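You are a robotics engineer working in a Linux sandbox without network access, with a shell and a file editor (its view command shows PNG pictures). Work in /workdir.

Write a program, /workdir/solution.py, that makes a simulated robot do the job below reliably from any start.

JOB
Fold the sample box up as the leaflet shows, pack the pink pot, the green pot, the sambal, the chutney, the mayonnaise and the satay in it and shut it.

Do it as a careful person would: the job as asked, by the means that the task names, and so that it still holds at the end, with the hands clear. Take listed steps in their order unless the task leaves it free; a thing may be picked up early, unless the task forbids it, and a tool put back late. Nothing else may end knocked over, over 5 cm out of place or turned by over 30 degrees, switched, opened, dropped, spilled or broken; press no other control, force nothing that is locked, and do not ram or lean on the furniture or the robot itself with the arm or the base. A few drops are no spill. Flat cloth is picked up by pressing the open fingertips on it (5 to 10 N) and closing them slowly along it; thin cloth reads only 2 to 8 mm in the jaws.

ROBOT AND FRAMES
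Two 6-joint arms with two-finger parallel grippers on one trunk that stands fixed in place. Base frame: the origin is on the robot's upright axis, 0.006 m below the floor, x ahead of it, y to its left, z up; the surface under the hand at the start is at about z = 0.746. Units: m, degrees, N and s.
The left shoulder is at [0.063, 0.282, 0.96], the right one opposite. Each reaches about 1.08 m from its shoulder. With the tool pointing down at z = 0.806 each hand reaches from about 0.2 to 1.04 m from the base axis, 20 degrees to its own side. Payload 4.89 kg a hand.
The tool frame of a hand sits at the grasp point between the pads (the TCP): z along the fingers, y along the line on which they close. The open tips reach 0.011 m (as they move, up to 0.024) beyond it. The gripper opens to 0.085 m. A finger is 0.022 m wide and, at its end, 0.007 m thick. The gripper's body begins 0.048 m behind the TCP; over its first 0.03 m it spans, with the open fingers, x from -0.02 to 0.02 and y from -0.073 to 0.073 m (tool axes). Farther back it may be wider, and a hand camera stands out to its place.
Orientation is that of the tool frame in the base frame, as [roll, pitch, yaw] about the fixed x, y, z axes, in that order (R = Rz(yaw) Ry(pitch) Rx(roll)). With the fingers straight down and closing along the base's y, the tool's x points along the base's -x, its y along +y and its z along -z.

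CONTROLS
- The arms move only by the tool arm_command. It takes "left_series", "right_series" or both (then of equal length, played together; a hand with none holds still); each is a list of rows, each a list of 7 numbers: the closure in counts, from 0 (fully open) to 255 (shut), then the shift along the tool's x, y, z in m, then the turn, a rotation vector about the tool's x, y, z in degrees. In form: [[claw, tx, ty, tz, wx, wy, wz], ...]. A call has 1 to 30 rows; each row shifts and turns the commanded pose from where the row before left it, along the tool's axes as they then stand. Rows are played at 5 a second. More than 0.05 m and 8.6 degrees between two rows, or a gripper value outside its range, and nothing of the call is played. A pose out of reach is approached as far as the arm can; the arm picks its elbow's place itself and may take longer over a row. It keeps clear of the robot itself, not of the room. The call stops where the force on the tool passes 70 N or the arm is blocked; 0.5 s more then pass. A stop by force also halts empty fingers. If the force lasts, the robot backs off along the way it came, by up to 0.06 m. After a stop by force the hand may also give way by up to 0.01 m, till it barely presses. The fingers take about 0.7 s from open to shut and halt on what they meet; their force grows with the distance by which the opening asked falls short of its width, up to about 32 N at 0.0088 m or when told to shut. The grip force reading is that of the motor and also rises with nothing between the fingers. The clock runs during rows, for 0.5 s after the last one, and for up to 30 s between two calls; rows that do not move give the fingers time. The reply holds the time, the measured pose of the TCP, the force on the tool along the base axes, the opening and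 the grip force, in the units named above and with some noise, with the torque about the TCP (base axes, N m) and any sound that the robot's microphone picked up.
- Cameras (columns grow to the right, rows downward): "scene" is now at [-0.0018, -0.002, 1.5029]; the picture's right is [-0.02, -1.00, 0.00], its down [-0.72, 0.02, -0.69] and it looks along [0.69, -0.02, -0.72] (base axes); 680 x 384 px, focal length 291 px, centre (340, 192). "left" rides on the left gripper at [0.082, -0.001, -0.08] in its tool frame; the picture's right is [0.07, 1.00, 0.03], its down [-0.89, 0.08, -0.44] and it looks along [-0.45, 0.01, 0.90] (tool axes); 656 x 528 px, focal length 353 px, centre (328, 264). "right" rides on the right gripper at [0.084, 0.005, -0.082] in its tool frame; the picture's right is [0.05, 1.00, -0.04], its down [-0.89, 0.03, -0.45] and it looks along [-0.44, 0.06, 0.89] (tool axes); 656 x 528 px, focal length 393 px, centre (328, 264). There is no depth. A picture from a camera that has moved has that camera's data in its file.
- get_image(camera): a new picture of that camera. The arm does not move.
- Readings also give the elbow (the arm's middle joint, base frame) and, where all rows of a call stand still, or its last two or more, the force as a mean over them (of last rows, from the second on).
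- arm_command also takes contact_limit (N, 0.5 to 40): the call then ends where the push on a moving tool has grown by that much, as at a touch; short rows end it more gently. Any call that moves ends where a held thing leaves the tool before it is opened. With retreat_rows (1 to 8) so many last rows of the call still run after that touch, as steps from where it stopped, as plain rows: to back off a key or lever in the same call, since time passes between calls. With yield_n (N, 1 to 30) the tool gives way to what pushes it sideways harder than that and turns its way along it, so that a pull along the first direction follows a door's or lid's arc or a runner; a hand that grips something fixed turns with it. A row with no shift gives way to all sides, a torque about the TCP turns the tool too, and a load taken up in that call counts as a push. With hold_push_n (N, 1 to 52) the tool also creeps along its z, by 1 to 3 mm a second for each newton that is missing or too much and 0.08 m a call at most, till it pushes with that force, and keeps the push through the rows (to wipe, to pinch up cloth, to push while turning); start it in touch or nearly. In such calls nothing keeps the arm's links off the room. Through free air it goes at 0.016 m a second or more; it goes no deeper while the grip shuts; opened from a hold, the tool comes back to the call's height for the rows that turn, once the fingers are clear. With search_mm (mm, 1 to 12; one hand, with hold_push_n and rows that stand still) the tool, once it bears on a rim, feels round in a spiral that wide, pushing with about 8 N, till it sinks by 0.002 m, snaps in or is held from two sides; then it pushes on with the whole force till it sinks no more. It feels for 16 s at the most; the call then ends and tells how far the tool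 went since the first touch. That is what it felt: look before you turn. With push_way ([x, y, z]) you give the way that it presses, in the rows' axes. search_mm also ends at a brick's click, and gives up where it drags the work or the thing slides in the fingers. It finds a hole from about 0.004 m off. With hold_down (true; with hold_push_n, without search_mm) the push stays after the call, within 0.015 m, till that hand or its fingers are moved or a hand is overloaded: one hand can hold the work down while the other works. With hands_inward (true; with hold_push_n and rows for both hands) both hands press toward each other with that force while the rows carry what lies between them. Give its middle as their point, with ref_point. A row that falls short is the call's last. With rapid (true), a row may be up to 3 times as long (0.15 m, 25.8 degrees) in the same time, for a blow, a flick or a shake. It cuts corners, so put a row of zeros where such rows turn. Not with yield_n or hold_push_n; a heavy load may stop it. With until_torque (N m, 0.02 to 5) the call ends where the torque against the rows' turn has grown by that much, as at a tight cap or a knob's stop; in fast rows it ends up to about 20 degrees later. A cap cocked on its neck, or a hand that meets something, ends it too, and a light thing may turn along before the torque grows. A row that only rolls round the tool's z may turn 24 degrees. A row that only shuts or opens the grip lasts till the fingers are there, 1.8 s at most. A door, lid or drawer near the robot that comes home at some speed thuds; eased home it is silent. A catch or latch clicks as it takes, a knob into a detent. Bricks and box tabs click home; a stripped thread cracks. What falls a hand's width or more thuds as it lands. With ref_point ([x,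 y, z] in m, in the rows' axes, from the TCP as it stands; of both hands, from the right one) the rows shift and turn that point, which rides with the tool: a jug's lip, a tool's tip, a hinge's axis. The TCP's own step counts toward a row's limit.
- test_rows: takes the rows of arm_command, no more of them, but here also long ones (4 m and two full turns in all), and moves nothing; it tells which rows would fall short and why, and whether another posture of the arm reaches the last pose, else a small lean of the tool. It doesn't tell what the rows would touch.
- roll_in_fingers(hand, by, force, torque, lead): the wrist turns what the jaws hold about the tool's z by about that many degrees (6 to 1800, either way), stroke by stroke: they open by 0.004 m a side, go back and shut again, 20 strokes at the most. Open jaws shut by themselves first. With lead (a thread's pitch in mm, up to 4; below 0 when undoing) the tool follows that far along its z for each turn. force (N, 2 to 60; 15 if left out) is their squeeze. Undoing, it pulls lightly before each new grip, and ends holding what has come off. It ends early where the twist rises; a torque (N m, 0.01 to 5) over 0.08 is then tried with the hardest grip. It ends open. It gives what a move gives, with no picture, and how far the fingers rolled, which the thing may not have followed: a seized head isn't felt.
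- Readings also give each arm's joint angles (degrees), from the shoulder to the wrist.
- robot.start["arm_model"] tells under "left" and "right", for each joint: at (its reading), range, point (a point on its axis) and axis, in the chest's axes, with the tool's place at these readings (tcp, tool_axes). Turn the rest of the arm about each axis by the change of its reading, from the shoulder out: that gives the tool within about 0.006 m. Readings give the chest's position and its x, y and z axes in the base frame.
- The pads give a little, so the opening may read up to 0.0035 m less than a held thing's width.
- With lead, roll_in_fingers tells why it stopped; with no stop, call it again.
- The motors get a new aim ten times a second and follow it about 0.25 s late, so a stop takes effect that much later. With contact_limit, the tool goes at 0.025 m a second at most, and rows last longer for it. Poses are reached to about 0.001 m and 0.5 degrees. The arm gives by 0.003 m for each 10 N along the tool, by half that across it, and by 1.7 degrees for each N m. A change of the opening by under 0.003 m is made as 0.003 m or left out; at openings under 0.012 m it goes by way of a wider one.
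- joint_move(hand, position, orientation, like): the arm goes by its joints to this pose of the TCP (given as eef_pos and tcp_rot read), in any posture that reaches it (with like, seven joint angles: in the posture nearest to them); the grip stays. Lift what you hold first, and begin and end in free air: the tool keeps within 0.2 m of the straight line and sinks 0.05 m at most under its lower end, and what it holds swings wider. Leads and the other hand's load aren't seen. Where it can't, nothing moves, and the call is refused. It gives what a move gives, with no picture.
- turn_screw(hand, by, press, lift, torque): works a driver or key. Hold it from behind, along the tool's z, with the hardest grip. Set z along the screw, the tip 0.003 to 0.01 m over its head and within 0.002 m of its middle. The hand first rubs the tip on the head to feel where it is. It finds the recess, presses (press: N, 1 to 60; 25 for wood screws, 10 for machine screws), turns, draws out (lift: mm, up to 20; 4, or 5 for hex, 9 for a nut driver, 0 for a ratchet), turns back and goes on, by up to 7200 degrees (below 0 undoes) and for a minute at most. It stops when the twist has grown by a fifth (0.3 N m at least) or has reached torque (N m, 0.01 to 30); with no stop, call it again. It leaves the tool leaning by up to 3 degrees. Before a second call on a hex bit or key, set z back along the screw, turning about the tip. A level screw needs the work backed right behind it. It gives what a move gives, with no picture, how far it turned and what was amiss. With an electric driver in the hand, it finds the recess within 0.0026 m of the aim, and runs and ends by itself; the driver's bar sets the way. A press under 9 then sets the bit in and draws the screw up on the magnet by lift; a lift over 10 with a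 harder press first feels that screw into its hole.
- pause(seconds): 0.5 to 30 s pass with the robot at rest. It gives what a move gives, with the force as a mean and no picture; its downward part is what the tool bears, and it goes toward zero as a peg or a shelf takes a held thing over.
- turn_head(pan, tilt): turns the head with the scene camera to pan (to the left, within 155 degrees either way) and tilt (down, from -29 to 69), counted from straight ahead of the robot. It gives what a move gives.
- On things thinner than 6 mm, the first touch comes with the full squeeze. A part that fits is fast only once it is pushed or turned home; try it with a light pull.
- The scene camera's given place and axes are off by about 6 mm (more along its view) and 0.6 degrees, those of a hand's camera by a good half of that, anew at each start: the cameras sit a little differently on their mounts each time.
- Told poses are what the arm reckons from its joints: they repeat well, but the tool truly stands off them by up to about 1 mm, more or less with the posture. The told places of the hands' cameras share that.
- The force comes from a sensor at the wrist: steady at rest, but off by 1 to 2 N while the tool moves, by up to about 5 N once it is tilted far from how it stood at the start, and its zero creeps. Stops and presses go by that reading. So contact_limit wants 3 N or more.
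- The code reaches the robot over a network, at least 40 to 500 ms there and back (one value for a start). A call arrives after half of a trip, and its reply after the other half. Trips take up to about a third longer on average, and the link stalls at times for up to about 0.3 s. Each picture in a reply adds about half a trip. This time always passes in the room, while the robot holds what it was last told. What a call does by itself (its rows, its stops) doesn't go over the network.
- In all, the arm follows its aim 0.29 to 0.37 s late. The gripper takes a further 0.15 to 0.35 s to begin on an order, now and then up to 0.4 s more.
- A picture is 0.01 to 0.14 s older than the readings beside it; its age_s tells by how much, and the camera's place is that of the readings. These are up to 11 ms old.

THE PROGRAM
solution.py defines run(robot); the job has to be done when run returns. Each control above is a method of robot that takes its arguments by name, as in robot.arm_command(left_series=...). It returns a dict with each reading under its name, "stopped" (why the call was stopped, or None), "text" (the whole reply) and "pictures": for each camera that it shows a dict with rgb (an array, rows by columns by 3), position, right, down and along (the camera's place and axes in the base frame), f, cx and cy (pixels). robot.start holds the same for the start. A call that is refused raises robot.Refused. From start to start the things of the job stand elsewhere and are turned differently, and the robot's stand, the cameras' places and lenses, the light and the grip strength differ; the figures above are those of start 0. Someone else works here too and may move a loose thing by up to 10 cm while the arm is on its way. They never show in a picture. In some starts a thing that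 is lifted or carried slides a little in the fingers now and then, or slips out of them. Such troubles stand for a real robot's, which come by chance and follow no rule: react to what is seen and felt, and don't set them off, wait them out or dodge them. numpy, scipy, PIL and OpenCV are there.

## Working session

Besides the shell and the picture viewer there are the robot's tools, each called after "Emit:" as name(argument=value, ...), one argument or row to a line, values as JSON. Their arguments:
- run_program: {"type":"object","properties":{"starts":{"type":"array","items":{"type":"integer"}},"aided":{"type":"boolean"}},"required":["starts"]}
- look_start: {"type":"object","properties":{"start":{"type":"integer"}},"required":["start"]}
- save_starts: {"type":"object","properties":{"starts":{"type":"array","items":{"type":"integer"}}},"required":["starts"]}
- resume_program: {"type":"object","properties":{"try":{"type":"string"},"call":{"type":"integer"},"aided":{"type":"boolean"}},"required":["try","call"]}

Start 0 reads:
time_s: 0.0
left_eef_pos: [0.6842, 0.3003, 1.0502]
left_tcp_rot: [-180.0, 0.0, -180.0]
left_wrist_force: [0.0, 0.0, 0.0]
left_moment: [0.0, 0.0, 0.0]
left_width: 0.0853
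left_grip_force: 0.0
left_joint angles: [-1.3, 18.6, 0.0, 81.8, 100.4, 90.0, -1.3]
left_elbow: [0.196, 0.4161, 1.363]
right_eef_pos: [0.657, -0.3042, 1.0711]
right_tcp_rot: [-180.0, 0.2, 180.0]
right_wrist_force: [0.0, 0.0, 0.0]
right_moment: [0.0, 0.0, 0.0]
right_width: 0.0853
right_grip_force: 0.2
right_joint angles: [-1.8, 14.3, 0.0, 84.4, 98.8, 90.0, -1.7]
right_elbow: [0.1652, -0.4161, 1.372]
chest position: [0.0, -0.0001, 0.9599]
chest axes: [[1.0, 0.0001, 0.0], [-0.0001, 1.0, 0.0], [0.0, 0.0, 1.0]]
head pan, tilt: [-1.4, 46.4]
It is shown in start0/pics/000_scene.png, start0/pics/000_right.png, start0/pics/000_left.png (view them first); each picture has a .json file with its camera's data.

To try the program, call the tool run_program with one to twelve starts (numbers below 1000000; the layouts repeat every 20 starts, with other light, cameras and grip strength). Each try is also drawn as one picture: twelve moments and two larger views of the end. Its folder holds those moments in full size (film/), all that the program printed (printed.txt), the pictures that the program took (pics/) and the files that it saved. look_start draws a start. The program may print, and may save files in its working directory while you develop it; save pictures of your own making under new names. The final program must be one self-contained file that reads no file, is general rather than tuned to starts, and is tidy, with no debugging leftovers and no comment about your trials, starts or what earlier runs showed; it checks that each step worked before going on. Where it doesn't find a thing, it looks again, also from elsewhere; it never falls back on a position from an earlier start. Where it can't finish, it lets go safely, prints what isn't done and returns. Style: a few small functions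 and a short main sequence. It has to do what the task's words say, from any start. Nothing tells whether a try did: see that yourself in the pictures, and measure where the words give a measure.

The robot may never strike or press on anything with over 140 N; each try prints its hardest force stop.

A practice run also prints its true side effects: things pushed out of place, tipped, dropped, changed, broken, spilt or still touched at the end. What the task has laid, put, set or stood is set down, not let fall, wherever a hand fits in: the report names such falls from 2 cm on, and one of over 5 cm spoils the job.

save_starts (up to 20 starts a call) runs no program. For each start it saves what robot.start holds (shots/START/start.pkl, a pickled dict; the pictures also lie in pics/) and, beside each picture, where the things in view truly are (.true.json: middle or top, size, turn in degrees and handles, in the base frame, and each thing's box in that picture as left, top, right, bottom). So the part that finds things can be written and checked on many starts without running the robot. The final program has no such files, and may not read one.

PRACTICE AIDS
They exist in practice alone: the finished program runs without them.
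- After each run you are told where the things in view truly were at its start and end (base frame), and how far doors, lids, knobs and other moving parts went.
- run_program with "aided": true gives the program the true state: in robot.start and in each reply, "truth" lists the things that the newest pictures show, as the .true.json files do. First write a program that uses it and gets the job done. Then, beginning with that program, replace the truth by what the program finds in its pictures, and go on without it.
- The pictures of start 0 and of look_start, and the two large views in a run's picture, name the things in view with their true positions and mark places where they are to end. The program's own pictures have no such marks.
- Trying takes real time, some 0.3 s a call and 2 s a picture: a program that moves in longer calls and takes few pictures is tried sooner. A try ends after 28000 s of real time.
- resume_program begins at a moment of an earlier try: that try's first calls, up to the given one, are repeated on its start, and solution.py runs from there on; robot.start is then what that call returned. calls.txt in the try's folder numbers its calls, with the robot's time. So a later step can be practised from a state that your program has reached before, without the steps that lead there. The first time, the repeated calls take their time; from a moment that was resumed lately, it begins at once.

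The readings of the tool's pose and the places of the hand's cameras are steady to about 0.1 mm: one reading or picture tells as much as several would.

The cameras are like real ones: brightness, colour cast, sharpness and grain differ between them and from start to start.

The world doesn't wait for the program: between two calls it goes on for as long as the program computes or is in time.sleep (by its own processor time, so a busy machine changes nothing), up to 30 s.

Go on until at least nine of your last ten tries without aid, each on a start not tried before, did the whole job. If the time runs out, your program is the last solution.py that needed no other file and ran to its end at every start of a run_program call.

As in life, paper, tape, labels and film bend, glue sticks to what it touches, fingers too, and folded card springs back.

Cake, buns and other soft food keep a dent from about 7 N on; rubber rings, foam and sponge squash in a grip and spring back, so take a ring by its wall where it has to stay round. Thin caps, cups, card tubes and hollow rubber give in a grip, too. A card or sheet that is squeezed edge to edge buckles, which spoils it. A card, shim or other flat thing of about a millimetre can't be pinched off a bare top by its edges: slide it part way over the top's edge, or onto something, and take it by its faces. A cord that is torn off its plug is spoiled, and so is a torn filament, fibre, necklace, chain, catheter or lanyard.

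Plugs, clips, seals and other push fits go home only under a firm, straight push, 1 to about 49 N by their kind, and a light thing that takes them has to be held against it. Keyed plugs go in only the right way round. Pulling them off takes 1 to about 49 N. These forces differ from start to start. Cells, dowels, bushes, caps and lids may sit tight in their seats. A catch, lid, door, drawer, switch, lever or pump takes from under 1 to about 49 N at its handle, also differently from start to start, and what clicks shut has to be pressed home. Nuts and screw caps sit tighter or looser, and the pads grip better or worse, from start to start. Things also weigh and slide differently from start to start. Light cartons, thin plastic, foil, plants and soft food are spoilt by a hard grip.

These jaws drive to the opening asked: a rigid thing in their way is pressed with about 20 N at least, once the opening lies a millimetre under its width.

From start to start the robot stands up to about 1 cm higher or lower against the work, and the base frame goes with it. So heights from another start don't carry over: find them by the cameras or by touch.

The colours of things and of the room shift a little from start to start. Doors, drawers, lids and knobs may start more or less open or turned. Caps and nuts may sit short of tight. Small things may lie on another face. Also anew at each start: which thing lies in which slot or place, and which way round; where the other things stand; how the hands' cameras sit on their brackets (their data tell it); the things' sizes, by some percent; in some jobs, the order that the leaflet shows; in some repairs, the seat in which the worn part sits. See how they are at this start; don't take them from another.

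```bash
cd /workdir && ls -laR . | head -50 && cat start0/pics/*.json && nproc && free -g
```

```text
.:
total 16
drwxr-xr-x  4 agent agent 4096 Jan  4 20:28 .
drwxr-xr-x 22 root  root  4096 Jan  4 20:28 ..
drwxr-xr-x  2 agent agent 4096 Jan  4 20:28 pics
drwxr-xr-x  3 agent agent 4096 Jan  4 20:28 start0

./pics:
total 8
drwxr-xr-x 2 agent agent 4096 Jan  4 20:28 .
drwxr-xr-x 4 agent agent 4096 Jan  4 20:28 ..

./start0:
total 12
drwxr-xr-x 3 agent agent 4096 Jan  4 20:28 .
drwxr-xr-x 4 agent agent 4096 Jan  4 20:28 ..
drwxr-xr-x 2 agent agent 4096 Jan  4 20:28 pics

./start0/pics:
total 1420
drwxr-xr-x 2 agent agent   4096 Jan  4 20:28 .
drwxr-xr-x 3 agent agent   4096 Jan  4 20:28 ..
-rw-r--r-- 1 agent agent    198 Jan  1  1970 000_left.json
-rw-r--r-- 1 agent agent 484366 Jan  1  1970 000_left.png
-rw-r--r-- 1 agent agent    197 Jan  1  1970 000_right.json
-rw-r--r-- 1 agent agent 566417 Jan  1  1970 000_right.png
-rw-r--r-- 1 agent agent    197 Jan  1  1970 000_scene.json
-rw-r--r-- 1 agent agent 376483 Jan  1  1970 000_scene.png
{"position": [0.6024, 0.2989, 1.1312], "right": [-0.0722, 0.997, -0.0258], "down": [0.8924, 0.0762, 0.4447], "along": [0.4453, 0.0092, -0.8953], "f": 353.2, "cx": 328.0, "cy": 264.0, "age_s": 0.021}{"position": [0.5726, -0.299, 1.1532], "right": [-0.0535, 0.9979, 0.0358], "down": [0.8933, 0.0318, 0.4483], "along": [0.4462, 0.056, -0.8932], "f": 393.1, "cx": 328.0, "cy": 264.0, "age_s": 0.029}{"position": [-0.0018, -0.002, 1.5029], "right": [-0.0235, -0.9997, 0.0], "down": [-0.7234, 0.017, -0.6902], "along": [0.69, -0.0162, -0.7236], "f": 290.6, "cx": 340.0, "cy": 192.0, "age_s": 0.038}2
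               total        used        free      shared  buff/cache   available
Mem:               3           0           3           0           0           3
Swap:              0           0           0
```

View /workdir/start0/pics/000_scene.png

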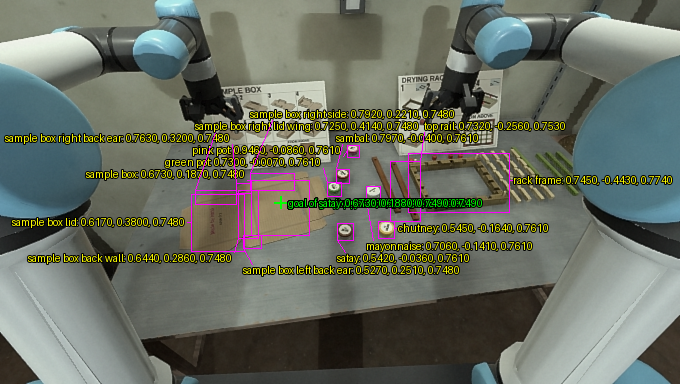

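View /workdir/start0/pics/000_right.png

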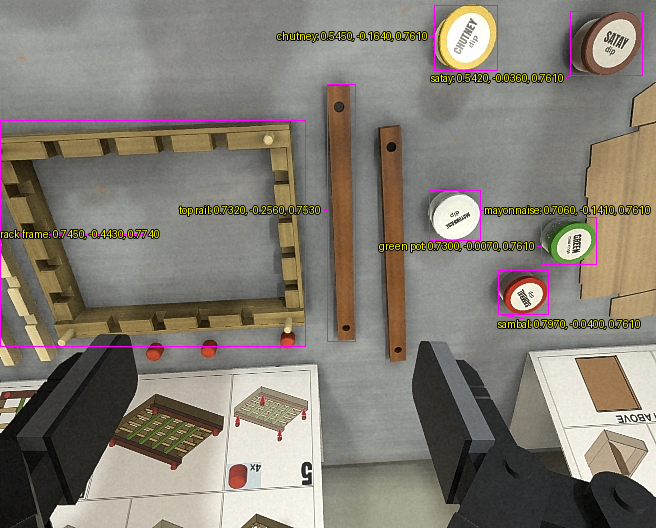

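View /workdir/start0/pics/000_left.png

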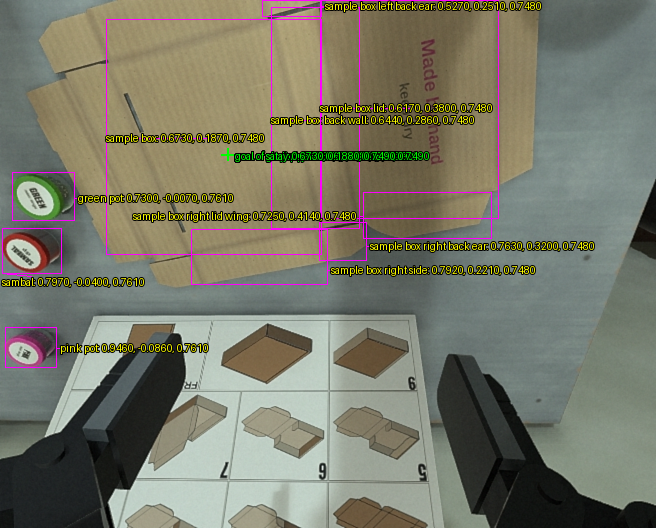

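Emit:
save_starts(
  starts=[0,1,2,3,4,5,6,7,8,9,10,11,12,13,14,15,16,17,18,19],
)

```text
shots/0: start.pkl, pics/000_scene.true.json, pics/000_right.true.json, pics/000_left.true.json
shots/1: start.pkl, pics/000_scene.true.json, pics/000_right.true.json, pics/000_left.true.json
shots/2: start.pkl, pics/000_scene.true.json, pics/000_right.true.json, pics/000_left.true.json
shots/3: start.pkl, pics/000_scene.true.json, pics/000_right.true.json, pics/000_left.true.json
shots/4: start.pkl, pics/000_scene.true.json, pics/000_right.true.json, pics/000_left.true.json
shots/5: start.pkl, pics/000_scene.true.json, pics/000_right.true.json, pics/000_left.true.json
shots/6: start.pkl, pics/000_scene.true.json, pics/000_right.true.json, pics/000_left.true.json
shots/7: start.pkl, pics/000_scene.true.json, pics/000_right.true.json, pics/000_left.true.json
shots/8: start.pkl, pics/000_scene.true.json, pics/000_right.true.json, pics/000_left.true.json
shots/9: start.pkl, pics/000_scene.true.json, pics/000_right.true.json, pics/000_left.true.json
shots/10: start.pkl, pics/000_scene.true.json, pics/000_right.true.json, pics/000_left.true.json
shots/11: start.pkl, pics/000_scene.true.json, pics/000_right.true.json, pics/000_left.true.json
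shots/12: start.pkl, pics/000_scene.true.json, pics/000_right.true.json, pics/000_left.true.json
shots/13: start.pkl, pics/000_scene.true.json, pics/000_right.true.json, pics/000_left.true.json
shots/14: start.pkl, pics/000_scene.true.json, pics/000_right.true.json, pics/000_left.true.json
shots/15: start.pkl, pics/000_scene.true.json, pics/000_right.true.json, pics/000_left.true.json
shots/16: start.pkl, pics/000_scene.true.json, pics/000_right.true.json, pics/000_left.true.json
shots/17: start.pkl, pics/000_scene.true.json, pics/000_right.true.json, pics/000_left.true.json
shots/18: start.pkl, pics/000_scene.true.json, pics/000_right.true.json, pics/000_left.true.json
shots/19: start.pkl, pics/000_scene.true.json, pics/000_right.true.json, pics/000_left.true.json
```

```bash
cd /workdir && ls -R shots | head -30; cat shots/0/pics/*.true.json
```

```text
shots:
0
1
10
11
12
13
14
15
16
17
18
19
2
3
4
5
6
7
8
9

shots/0:
pics
start.pkl

shots/0/pics:
000_left.json
000_left.png
000_left.true.json
{"time_s": 0.0, "things": [{"name": "sample box", "centre": [0.673, 0.187, 0.748], "size": [0.203, 0.163, 0.003], "yaw": 16.0, "tilt": 0, "foot_top_z": [0.746, 0.749], "box": [106, 19, 321, 254]}, {"name": "pink pot", "centre": [0.946, -0.086, 0.761], "size": [0.049, 0.049, 0.028], "yaw": -31.0, "tilt": 0, "foot_top_z": [0.746, 0.775], "box": [5, 327, 56, 367]}, {"name": "sample box inside", "top": [0.673, 0.188, 0.749], "size": [0.176, 0.126], "yaw": 16.0}, {"name": "green pot", "centre": [0.73, -0.007, 0.761], "size": [0.049, 0.049, 0.028], "yaw": 15.0, "tilt": 0, "foot_top_z": [0.746, 0.775], "box": [12, 172, 74, 220]}, {"name": "sambal", "centre": [0.797, -0.04, 0.761], "size": [0.049, 0.049, 0.028], "yaw": -141.0, "tilt": 0, "foot_top_z": [0.746, 0.775], "box": [2, 228, 61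, 273]}, {"name": "chutney", "centre": [0.545, -0.164, 0.761], "size": [0.049, 0.049, 0.028], "yaw": 158.0, "tilt": 0, "foot_top_z": [0.746, 0.775]}, {"name": "mayonnaise", "centre": [0.706, -0.141, 0.761], "size": [0.049, 0.049, 0.028], "yaw": -55.0, "tilt": 0, "foot_top_z": [0.746, 0.775]}, {"name": "satay", "centre": [0.542, -0.036, 0.761], "size": [0.049, 0.049, 0.028], "yaw": 75.0, "tilt": 0, "foot_top_z": [0.746, 0.775]}, {"name": "sample box back wall", "centre": [0.644, 0.286, 0.748], "moves": "turns", "axis": [0.96, 0.28, 0.0], "pivot": [0.65, 0.265, 0.748], "now": -0.0, "shut_open": [90.0, 0.0], "box": [271, 7, 359, 228]}, {"name": "sample box right back ear", "centre": [0.763, 0.32, 0.748], "handles": [[0.753, 0.336, 0.748]], "moves": "turns", "axis": [0.96, 0.28, 0.0], "pivot": [0.77, 0.296, 0.748], "now": 0.0, "shut_open": [90.0, 0.0], "box": [319, 222, 366, 260]}, {"name": "sample box lid", "centre": [0.617, 0.38, 0.748], "moves": "turns", "axis": [0.96, 0.28, 0.0], "pivot": [0.638, 0.306, 0.748], "now": 0.0, "shut_open": [90.0, 0.0], "box": [320, 0, 498, 218]}, {"name": "sample box right lid wing", "centre": [0.725, 0.414, 0.748], "handles": [[0.732, 0.427, 0.748]], "moves": "turns", "axis": [0.28, -0.96, 0.0], "pivot": [0.71, 0.407, 0.748], "now": 0.0, "shut_open": [90.0, 0.0], "box": [363, 192, 491, 238]}, {"name": "top rail", "centre": [0.732, -0.256, 0.753], "size": [0.29, 0.021, 0.012], "yaw": 6.0, "tilt": 0, "foot_top_z": [0.746, 0.759]}, {"name": "sample box right side", "centre": [0.792, 0.221, 0.748], "moves": "turns", "axis": [0.28, -0.96, 0.0], "pivot": [0.771, 0.215, 0.748], "now": 0.0, "shut_open": [90.0, 0.0], "box": [191, 229, 327, 284]}, {"name": "sample box left back ear", "centre": [0.527, 0.251, 0.748], "handles": [[0.53, 0.27, 0.748]],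 "moves": "turns", "axis": [0.96, 0.28, 0.0], "pivot": [0.533, 0.227, 0.748], "now": 0.0, "shut_open": [90.0, 0.0], "box": [262, 0, 321, 16]}, {"name": "rack frame", "centre": [0.745, -0.443, 0.774], "size": [0.28, 0.22, 0.056], "yaw": -84.0, "tilt": 0, "foot_top_z": [0.746, 0.802]}]}{"time_s": 0.0, "things": [{"name": "sample box", "centre": [0.673, 0.187, 0.748], "size": [0.203, 0.163, 0.003], "yaw": 16.0, "tilt": 0, "foot_top_z": [0.746, 0.749]}, {"name": "pink pot", "centre": [0.946, -0.086, 0.761], "size": [0.049, 0.049, 0.028], "yaw": -31.0, "tilt": 0, "foot_top_z": [0.746, 0.775]}, {"name": "sample box inside", "top": [0.673, 0.188, 0.749], "size": [0.176, 0.126], "yaw": 16.0}, {"name": "green pot", "centre": [0.73, -0.007, 0.761], "size": [0.049, 0.049, 0.028], "yaw": 15.0, "tilt": 0, "foot_top_z": [0.746, 0.775], "box": [541, 217, 596, 264]}, {"name": "sambal", "centre": [0.797, -0.04, 0.761], "size": [0.049, 0.049, 0.028], "yaw": -141.0, "tilt": 0, "foot_top_z": [0.746, 0.775], "box": [498, 270, 548, 314]}, {"name": "chutney", "centre": [0.545, -0.164, 0.761], "size": [0.049, 0.049, 0.028], "yaw": 158.0, "tilt": 0, "foot_top_z": [0.746, 0.775], "box": [434, 5, 497, 70]}, {"name": "mayonnaise", "centre": [0.706, -0.141, 0.761], "size": [0.049, 0.049, 0.028], "yaw": -55.0, "tilt": 0, "foot_top_z": [0.746, 0.775], "box": [429, 190, 480, 240]}, {"name": "satay", "centre": [0.542, -0.036, 0.761], "size": [0.049, 0.049, 0.028], "yaw": 75.0, "tilt": 0, "foot_top_z": [0.746, 0.775], "box": [570, 11, 642, 75]}, {"name": "sample box back wall", "centre": [0.644, 0.286, 0.748], "moves": "turns", "axis": [0.96, 0.28, 0.0], "pivot": [0.65, 0.265, 0.748], "now": -0.0, "shut_open": [90.0, 0.0]}, {"name": "sample box right back ear", "centre": [0.763, 0.32, 0.748], "handles":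 [[0.753, 0.336, 0.748]], "moves": "turns", "axis": [0.96, 0.28, 0.0], "pivot": [0.77, 0.296, 0.748], "now": 0.0, "shut_open": [90.0, 0.0]}, {"name": "sample box lid", "centre": [0.617, 0.38, 0.748], "moves": "turns", "axis": [0.96, 0.28, 0.0], "pivot": [0.638, 0.306, 0.748], "now": 0.0, "shut_open": [90.0, 0.0]}, {"name": "sample box right lid wing", "centre": [0.725, 0.414, 0.748], "handles": [[0.732, 0.427, 0.748]], "moves": "turns", "axis": [0.28, -0.96, 0.0], "pivot": [0.71, 0.407, 0.748], "now": 0.0, "shut_open": [90.0, 0.0]}, {"name": "top rail", "centre": [0.732, -0.256, 0.753], "size": [0.29, 0.021, 0.012], "yaw": 6.0, "tilt": 0, "foot_top_z": [0.746, 0.759], "box": [327, 84, 355, 341]}, {"name": "sample box right side", "centre": [0.792, 0.221, 0.748], "moves": "turns", "axis": [0.28, -0.96, 0.0], "pivot": [0.771, 0.215, 0.748], "now": 0.0, "shut_open": [90.0, 0.0]}, {"name": "sample box left back ear", "centre": [0.527, 0.251, 0.748], "handles": [[0.53, 0.27, 0.748]], "moves": "turns", "axis": [0.96, 0.28, 0.0], "pivot": [0.533, 0.227, 0.748], "now": 0.0, "shut_open": [90.0, 0.0]}, {"name": "rack frame", "centre": [0.745, -0.443, 0.774], "size": [0.28, 0.22, 0.056], "yaw": -84.0, "tilt": 0, "foot_top_z": [0.746, 0.802], "box": [0, 120, 305, 346]}]}{"time_s": 0.0, "things": [{"name": "sample box", "centre": [0.673, 0.187, 0.748], "size": [0.203, 0.163, 0.003], "yaw": 16.0, "tilt": 0, "foot_top_z": [0.746, 0.749], "box": [251, 180, 309, 235]}, {"name": "pink pot", "centre": [0.946, -0.086, 0.761], "size": [0.049, 0.049, 0.028], "yaw": -31.0, "tilt": 0, "foot_top_z": [0.746, 0.775], "box": [347, 145, 359, 157]}, {"name": "sample box inside", "top": [0.673, 0.188, 0.749], "size": [0.176, 0.126], "yaw": 16.0}, {"name": "green pot", "centre": [0.73, -0.007, 0.761],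 "size": [0.049, 0.049, 0.028], "yaw": 15.0, "tilt": 0, "foot_top_z": [0.746, 0.775], "box": [327, 182, 341, 196]}, {"name": "sambal", "centre": [0.797, -0.04, 0.761], "size": [0.049, 0.049, 0.028], "yaw": -141.0, "tilt": 0, "foot_top_z": [0.746, 0.775], "box": [336, 169, 349, 183]}, {"name": "chutney", "centre": [0.545, -0.164, 0.761], "size": [0.049, 0.049, 0.028], "yaw": 158.0, "tilt": 0, "foot_top_z": [0.746, 0.775], "box": [378, 221, 394, 238]}, {"name": "mayonnaise", "centre": [0.706, -0.141, 0.761], "size": [0.049, 0.049, 0.028], "yaw": -55.0, "tilt": 0, "foot_top_z": [0.746, 0.775], "box": [366, 186, 380, 200]}, {"name": "satay", "centre": [0.542, -0.036, 0.761], "size": [0.049, 0.049, 0.028], "yaw": 75.0, "tilt": 0, "foot_top_z": [0.746, 0.775], "box": [337, 223, 353, 240]}, {"name": "sample box back wall", "centre": [0.644, 0.286, 0.748], "moves": "turns", "axis": [0.96, 0.28, 0.0], "pivot": [0.65, 0.265, 0.748], "now": -0.0, "shut_open": [90.0, 0.0], "box": [238, 190, 258, 238]}, {"name": "sample box right back ear", "centre": [0.763, 0.32, 0.748], "handles": [[0.753, 0.336, 0.748]], "moves": "turns", "axis": [0.96, 0.28, 0.0], "pivot": [0.77, 0.296, 0.748], "now": 0.0, "shut_open": [90.0, 0.0], "box": [236, 183, 251, 193]}, {"name": "sample box lid", "centre": [0.617, 0.38, 0.748], "moves": "turns", "axis": [0.96, 0.28, 0.0], "pivot": [0.638, 0.306, 0.748], "now": 0.0, "shut_open": [90.0, 0.0], "box": [191, 194, 244, 251]}, {"name": "sample box right lid wing", "centre": [0.725, 0.414, 0.748], "handles": [[0.732, 0.427, 0.748]], "moves": "turns", "axis": [0.28, -0.96, 0.0], "pivot": [0.71, 0.407, 0.748], "now": 0.0, "shut_open": [90.0, 0.0], "box": [195, 190, 236, 204]}, {"name": "top rail", "centre": [0.732, -0.256, 0.753], "size": [0.29, 0.021, 0.012], "yaw":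 6.0, "tilt": 0, "foot_top_z": [0.746, 0.759], "box": [390, 161, 420, 221]}, {"name": "sample box right side", "centre": [0.792, 0.221, 0.748], "moves": "turns", "axis": [0.28, -0.96, 0.0], "pivot": [0.771, 0.215, 0.748], "now": 0.0, "shut_open": [90.0, 0.0], "box": [250, 173, 294, 190]}, {"name": "sample box left back ear", "centre": [0.527, 0.251, 0.748], "handles": [[0.53, 0.27, 0.748]], "moves": "turns", "axis": [0.96, 0.28, 0.0], "pivot": [0.533, 0.227, 0.748], "now": 0.0, "shut_open": [90.0, 0.0], "box": [243, 235, 261, 248]}, {"name": "rack frame", "centre": [0.745, -0.443, 0.774], "size": [0.28, 0.22, 0.056], "yaw": -84.0, "tilt": 0, "foot_top_z": [0.746, 0.802], "box": [408, 153, 509, 212]}]}
```

```bash
cd /workdir && cat > /tmp/a.py <<'E'
import json,glob,pickle
for s in range(20):
    th={}
    for c in ['scene','left','right']:
        for t in json.load(open(f'shots/{s}/pics/000_{c}.true.json'))['things']: th[t['name']]=t
    print('START',s)
    for n,t in th.items():
        print('   ',n,{k:v for k,v in t.items() if k not in('name','box','tilt','moves')})
d=pickle.load(open('shots/0/start.pkl','rb'))
for k,v in d.items():
    if k!='pictures': print(k,v)
print({k:{a:(b if a!='rgb' else b.shape) for a,b in v.items()} for k,v in d['pictures'].items()})
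E
python3 /tmp/a.py > /tmp/a.txt; grep -E "START|sample box \{" /tmp/a.txt; tail -60 /tmp/a.txt; python3 -c "import cv2,scipy,numpy,sys;print(cv2.__version__,scipy.__version__,numpy.__version__,sys.version)"; pip list 2>/dev/null
```

```text
START 0
    sample box {'centre': [0.673, 0.187, 0.748], 'size': [0.203, 0.163, 0.003], 'yaw': 16.0, 'foot_top_z': [0.746, 0.749]}
START 1
    sample box {'centre': [0.548, 0.305, 0.749], 'size': [0.203, 0.163, 0.003], 'yaw': 32.0, 'foot_top_z': [0.747, 0.75]}
START 2
    sample box {'centre': [0.681, 0.31, 0.739], 'size': [0.203, 0.163, 0.003], 'yaw': 27.0, 'foot_top_z': [0.737, 0.74]}
START 3
    sample box {'centre': [0.676, 0.171, 0.749], 'size': [0.203, 0.163, 0.003], 'yaw': 0.0, 'foot_top_z': [0.747, 0.75]}
START 4
    sample box {'centre': [0.602, 0.163, 0.751], 'size': [0.203, 0.163, 0.003], 'yaw': 19.0, 'foot_top_z': [0.75, 0.753]}
START 5
    sample box {'centre': [0.565, 0.196, 0.745], 'size': [0.203, 0.163, 0.003], 'yaw': 73.0, 'foot_top_z': [0.743, 0.746]}
START 6
    sample box {'centre': [0.562, 0.142, 0.738], 'size': [0.203, 0.163, 0.003], 'yaw': 9.0, 'foot_top_z': [0.737, 0.74]}
START 7
    sample box {'centre': [0.503, 0.216, 0.736], 'size': [0.203, 0.163, 0.003], 'yaw': 22.0, 'foot_top_z': [0.734, 0.737]}
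START 8
    sample box {'centre': [0.718, 0.069, 0.751], 'size': [0.203, 0.163, 0.003], 'yaw': 11.0, 'foot_top_z': [0.75, 0.753]}
START 9
    sample box {'centre': [0.585, 0.188, 0.737], 'size': [0.203, 0.163, 0.003], 'yaw': 94.0, 'foot_top_z': [0.735, 0.738]}
START 10
    sample box {'centre': [0.626, 0.285, 0.742], 'size': [0.203, 0.163, 0.003], 'yaw': 0.0, 'foot_top_z': [0.74, 0.743]}
START 11
    sample box {'centre': [0.695, 0.145, 0.735], 'size': [0.203, 0.163, 0.003], 'yaw': -3.0, 'foot_top_z': [0.733, 0.736]}
START 12
    sample box {'centre': [0.664, 0.212, 0.739], 'size': [0.203, 0.163, 0.003], 'yaw': 125.0, 'foot_top_z': [0.738, 0.741]}
START 13
    sample box {'centre': [0.638, 0.249, 0.745], 'size': [0.203, 0.163, 0.003], 'yaw': 94.0, 'foot_top_z': [0.744, 0.747]}
START 14
    sample box {'centre': [0.672, 0.16, 0.75], 'size': [0.203, 0.163, 0.003], 'yaw': 1.0, 'foot_top_z': [0.748, 0.751]}
START 15
    sample box {'centre': [0.701, 0.205, 0.746], 'size': [0.203, 0.163, 0.003], 'yaw': -6.0, 'foot_top_z': [0.745, 0.748]}
START 16
    sample box {'centre': [0.559, 0.165, 0.735], 'size': [0.203, 0.163, 0.003], 'yaw': 43.0, 'foot_top_z': [0.734, 0.737]}
START 17
    sample box {'centre': [0.75, 0.087, 0.75], 'size': [0.203, 0.163, 0.003], 'yaw': -11.0, 'foot_top_z': [0.749, 0.752]}
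START 18
    sample box {'centre': [0.695, 0.055, 0.738], 'size': [0.203, 0.163, 0.003], 'yaw': 86.0, 'foot_top_z': [0.737, 0.74]}
START 19
    sample box {'centre': [0.731, 0.032, 0.746], 'size': [0.203, 0.163, 0.003], 'yaw': 10.0, 'foot_top_z': [0.745, 0.748]}
    sample box lid {'centre': [0.494, 0.069, 0.738], 'axis': [0.07, 1.0, 0.0], 'pivot': [0.57, 0.063, 0.738], 'now': 0.0, 'shut_open': [90.0, 0.0]}
START 19
    sample box {'centre': [0.731, 0.032, 0.746], 'size': [0.203, 0.163, 0.003], 'yaw': 10.0, 'foot_top_z': [0.745, 0.748]}
    pink pot {'centre': [0.772, -0.301, 0.759], 'size': [0.048, 0.048, 0.029], 'yaw': 90.0, 'foot_top_z': [0.745, 0.774]}
    sample box inside {'top': [0.731, 0.034, 0.748], 'size': [0.176, 0.126], 'yaw': 10.0}
    green pot {'centre': [0.883, -0.359, 0.759], 'size': [0.048, 0.048, 0.029], 'yaw': -145.0, 'foot_top_z': [0.745, 0.774]}
    sambal {'centre': [0.539, -0.173, 0.759], 'size': [0.048, 0.048, 0.029], 'yaw': 170.0, 'foot_top_z': [0.745, 0.774]}
    chutney {'centre': [0.618, -0.22, 0.759], 'size': [0.048, 0.048, 0.029], 'yaw': 78.0, 'foot_top_z': [0.745, 0.774]}
    mayonnaise {'centre': [0.894, -0.229, 0.759], 'size': [0.048, 0.048, 0.029], 'yaw': -24.0, 'foot_top_z': [0.745, 0.774]}
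    satay {'centre': [0.698, -0.239, 0.759], 'size': [0.048, 0.048, 0.029], 'yaw': -7.0, 'foot_top_z': [0.745, 0.774]}
    top rail {'centre': [0.695, -0.415, 0.751], 'size': [0.273, 0.02, 0.012], 'yaw': -6.0, 'foot_top_z': [0.745, 0.757]}
    sample box left back ear {'centre': [0.591, 0.11, 0.746], 'handles': [[0.597, 0.13, 0.746]], 'axis': [0.98, 0.18, 0.0], 'pivot': [0.595, 0.086, 0.746], 'now': 0.0, 'shut_open': [90.0, 0.0]}
    sample box left lid wing {'centre': [0.582, 0.212, 0.746], 'handles': [[0.57, 0.219, 0.746]], 'axis': [-0.18, 0.98, 0.0], 'pivot': [0.599, 0.212, 0.746], 'now': 0.0, 'shut_open': [90.0, 0.0]}
    sample box left side {'centre': [0.61, 0.01, 0.746], 'axis': [-0.18, 0.98, 0.0], 'pivot': [0.631, 0.013, 0.746], 'now': 0.0, 'shut_open': [90.0, 0.0]}
    sample box back wall {'centre': [0.712, 0.133, 0.746], 'axis': [0.98, 0.18, 0.0], 'pivot': [0.716, 0.112, 0.746], 'now': -0.0, 'shut_open': [90.0, 0.0]}
    rack frame {'centre': [0.641, -0.599, 0.773], 'size': [0.28, 0.22, 0.056], 'yaw': -98.0, 'foot_top_z': [0.745, 0.801]}
    sample box lid {'centre': [0.694, 0.23, 0.746], 'axis': [0.98, 0.18, 0.0], 'pivot': [0.708, 0.154, 0.746], 'now': 0.0, 'shut_open': [90.0, 0.0]}
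stopped None
text time_s: 0.0
left_eef_pos: [0.6842, 0.3003, 1.0502]
left_tcp_rot: [-180.0, 0.0, -180.0]
left_wrist_force: [0.0, 0.0, 0.0]
left_moment: [0.0, 0.0, 0.0]
left_width: 0.0853
left_grip_force: 0.0
left_joint angles: [-1.3, 18.6, 0.0, 81.8, 100.4, 90.0, -1.3]
left_elbow: [0.196, 0.4161, 1.363]
right_eef_pos: [0.657, -0.3042, 1.0711]
right_tcp_rot: [-180.0, 0.2, 180.0]
right_wrist_force: [0.0, 0.0, 0.0]
right_moment: [0.0, 0.0, 0.0]
right_width: 0.0853
right_grip_force: 0.2
right_joint angles: [-1.8, 14.3, 0.0, 84.4, 98.8, 90.0, -1.7]
right_elbow: [0.1652, -0.4161, 1.372]
chest position: [0.0, -0.0001, 0.9599]
chest axes: [[1.0, 0.0001, 0.0], [-0.0001, 1.0, 0.0], [0.0, 0.0, 1.0]]
head pan, tilt: [-1.4, 46.4]
time_s 0.0
left_eef_pos [0.6842, 0.3003, 1.0502]
left_tcp_rot [-180.0, 0.0, -180.0]
left_wrist_force [0.0, 0.0, 0.0]
left_moment [0.0, 0.0, 0.0]
left_width 0.0853
left_grip_force 0.0
left_joint angles [-1.3, 18.6, 0.0, 81.8, 100.4, 90.0, -1.3]
left_elbow [0.196, 0.4161, 1.363]
right_eef_pos [0.657, -0.3042, 1.0711]
right_tcp_rot [-180.0, 0.2, 180.0]
right_wrist_force [0.0, 0.0, 0.0]
right_moment [0.0, 0.0, 0.0]
right_width 0.0853
right_grip_force 0.2
right_joint angles [-1.8, 14.3, 0.0, 84.4, 98.8, 90.0, -1.7]
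right_elbow [0.1652, -0.4161, 1.372]
chest position [0.0, -0.0001, 0.9599]
chest axes [[1.0, 0.0001, 0.0], [-0.0001, 1.0, 0.0], [0.0, 0.0, 1.0]]
head pan, tilt [-1.4, 46.4]
arm_model {'left': {'at': [-1.31, 18.61, 0.0, 81.75, 100.39, 89.99, -1.28], 'range': [[-170.0, 170.0], [-95.0, 112.0], [0.0, 0.0], [2.0, 164.0], [-66.0, 273.0], [-170.0, 170.0], [-175.0, 175.0]], 'point': [[0.06, 0.42, 0.0], [0.0632, 0.282, 0.0], [0.0632, 0.282, 0.0], [0.1957, 0.4161, 0.4028], [0.5813, 0.4249, 0.3323], [0.5842, 0.2979, 0.3323], [0.6842, 0.3002, 0.2323]], 'axis': [[0.0, 0.0, -1.0], [-0.0228, 0.9997, 0.0], [0.0, 0.0, 0.0], [-0.0228, 0.9997, 0.0], [0.0228, -0.9997, 0.0], [0.9997, 0.0228, 0.0005], [-0.0005, 0.0001, 1.0]], 'slides': [False, False, False, False, False, False, False], 'tcp': [0.6843, 0.3002, 0.0903], 'tool_axes': [[-1.0, -0.0005, -0.0005], [-0.0005, 1.0, -0.0001], [0.0005, -0.0001, -1.0]]}, 'right': {'at': [-1.76, 14.29, 0.0, 84.37, 98.81, 89.97, -1.73], 'range': [[-170.0, 170.0], [-95.0, 112.0], [0.0, 0.0], [2.0, 164.0], [-66.0, 273.0], [-170.0, 170.0], [-175.0, 175.0]], 'point': [[0.06, -0.42, 0.0], [0.0642, -0.2821, 0.0], [0.0642, -0.2821, 0.0], [0.1651, -0.4162, 0.4119], [0.5524, -0.4281, 0.3528], [0.5563, -0.3012, 0.3528], [0.6565, -0.3042, 0.2531]], 'axis': [[0.0, 0.0, 1.0], [0.0307, 0.9995, 0.0], [0.0, 0.0, 0.0], [0.0307, 0.9995, 0.0], [-0.0307, -0.9995, 0.0], [-0.9995, 0.0307, -0.0027], [0.0027, 0.0004, -1.0]], 'slides': [False, False, False, False, False, False, False], 'tcp': [0.6569, -0.3042, 0.1111], 'tool_axes': [[-1.0, 0.0006, -0.0027], [0.0006, 1.0, 0.0004], [0.0027, 0.0004, -1.0]]}}
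{'scene': {'position': array([-0.0018, -0.002 ,  1.5029]), 'right': array([-0.0235, -0.9997,  0.    ]), 'down': array([-0.7234,  0.017 , -0.6902]), 'along': array([ 0.69  , -0.0162, -0.7236]), 'f': 290.6, 'cx': 340.0, 'cy': 192.0, 'age_s': 0.038, 'rgb': (384, 680, 3)}, 'right': {'position': array([ 0.5726, -0.299 ,  1.1532]), 'right': array([-0.0535,  0.9979,  0.0358]), 'down': array([0.8933, 0.0318, 0.4483]), 'along': array([ 0.4462,  0.056 , -0.8932]), 'f': 393.1, 'cx': 328.0, 'cy': 264.0, 'age_s': 0.029, 'rgb': (528, 656, 3)}, 'left': {'position': array([0.6024, 0.2989, 1.1312]), 'right': array([-0.0722,  0.997 , -0.0258]), 'down': array([0.8924, 0.0762, 0.4447]), 'along': array([ 0.4453,  0.0092, -0.8953]), 'f': 353.2, 'cx': 328.0, 'cy': 264.0, 'age_s': 0.021, 'rgb': (528, 656, 3)}}
4.12.0 1.16.1 2.3.5 3.13.15 (main, Aug  5 2026, 12:25:43) [GCC 15.3.0]
```

```bash
cd /workdir && mkdir -p v && python3 -c "
from PIL import Image
for k in range(2):
    W=Image.new('RGB',(1800,1520))
    for i in range(10):
        s=k*10+i
        im=Image.open(f'shots/{s}/pics/000_scene.png').crop((110,60,570,290)).resize((900,450),Image.LANCZOS).crop((0,60,900,420)).resize((900,304)) if 0 else Image.open(f'shots/{s}/pics/000_scene.png').crop((60,60,620,300)).resize((709,304),Image.LANCZOS)
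        W.paste(im,((i%2)*710,(i//2)*304))
    W.crop((0,0,1420,1520)).save(f'v/all{k}.png')
"
```

```text
(no output)
```

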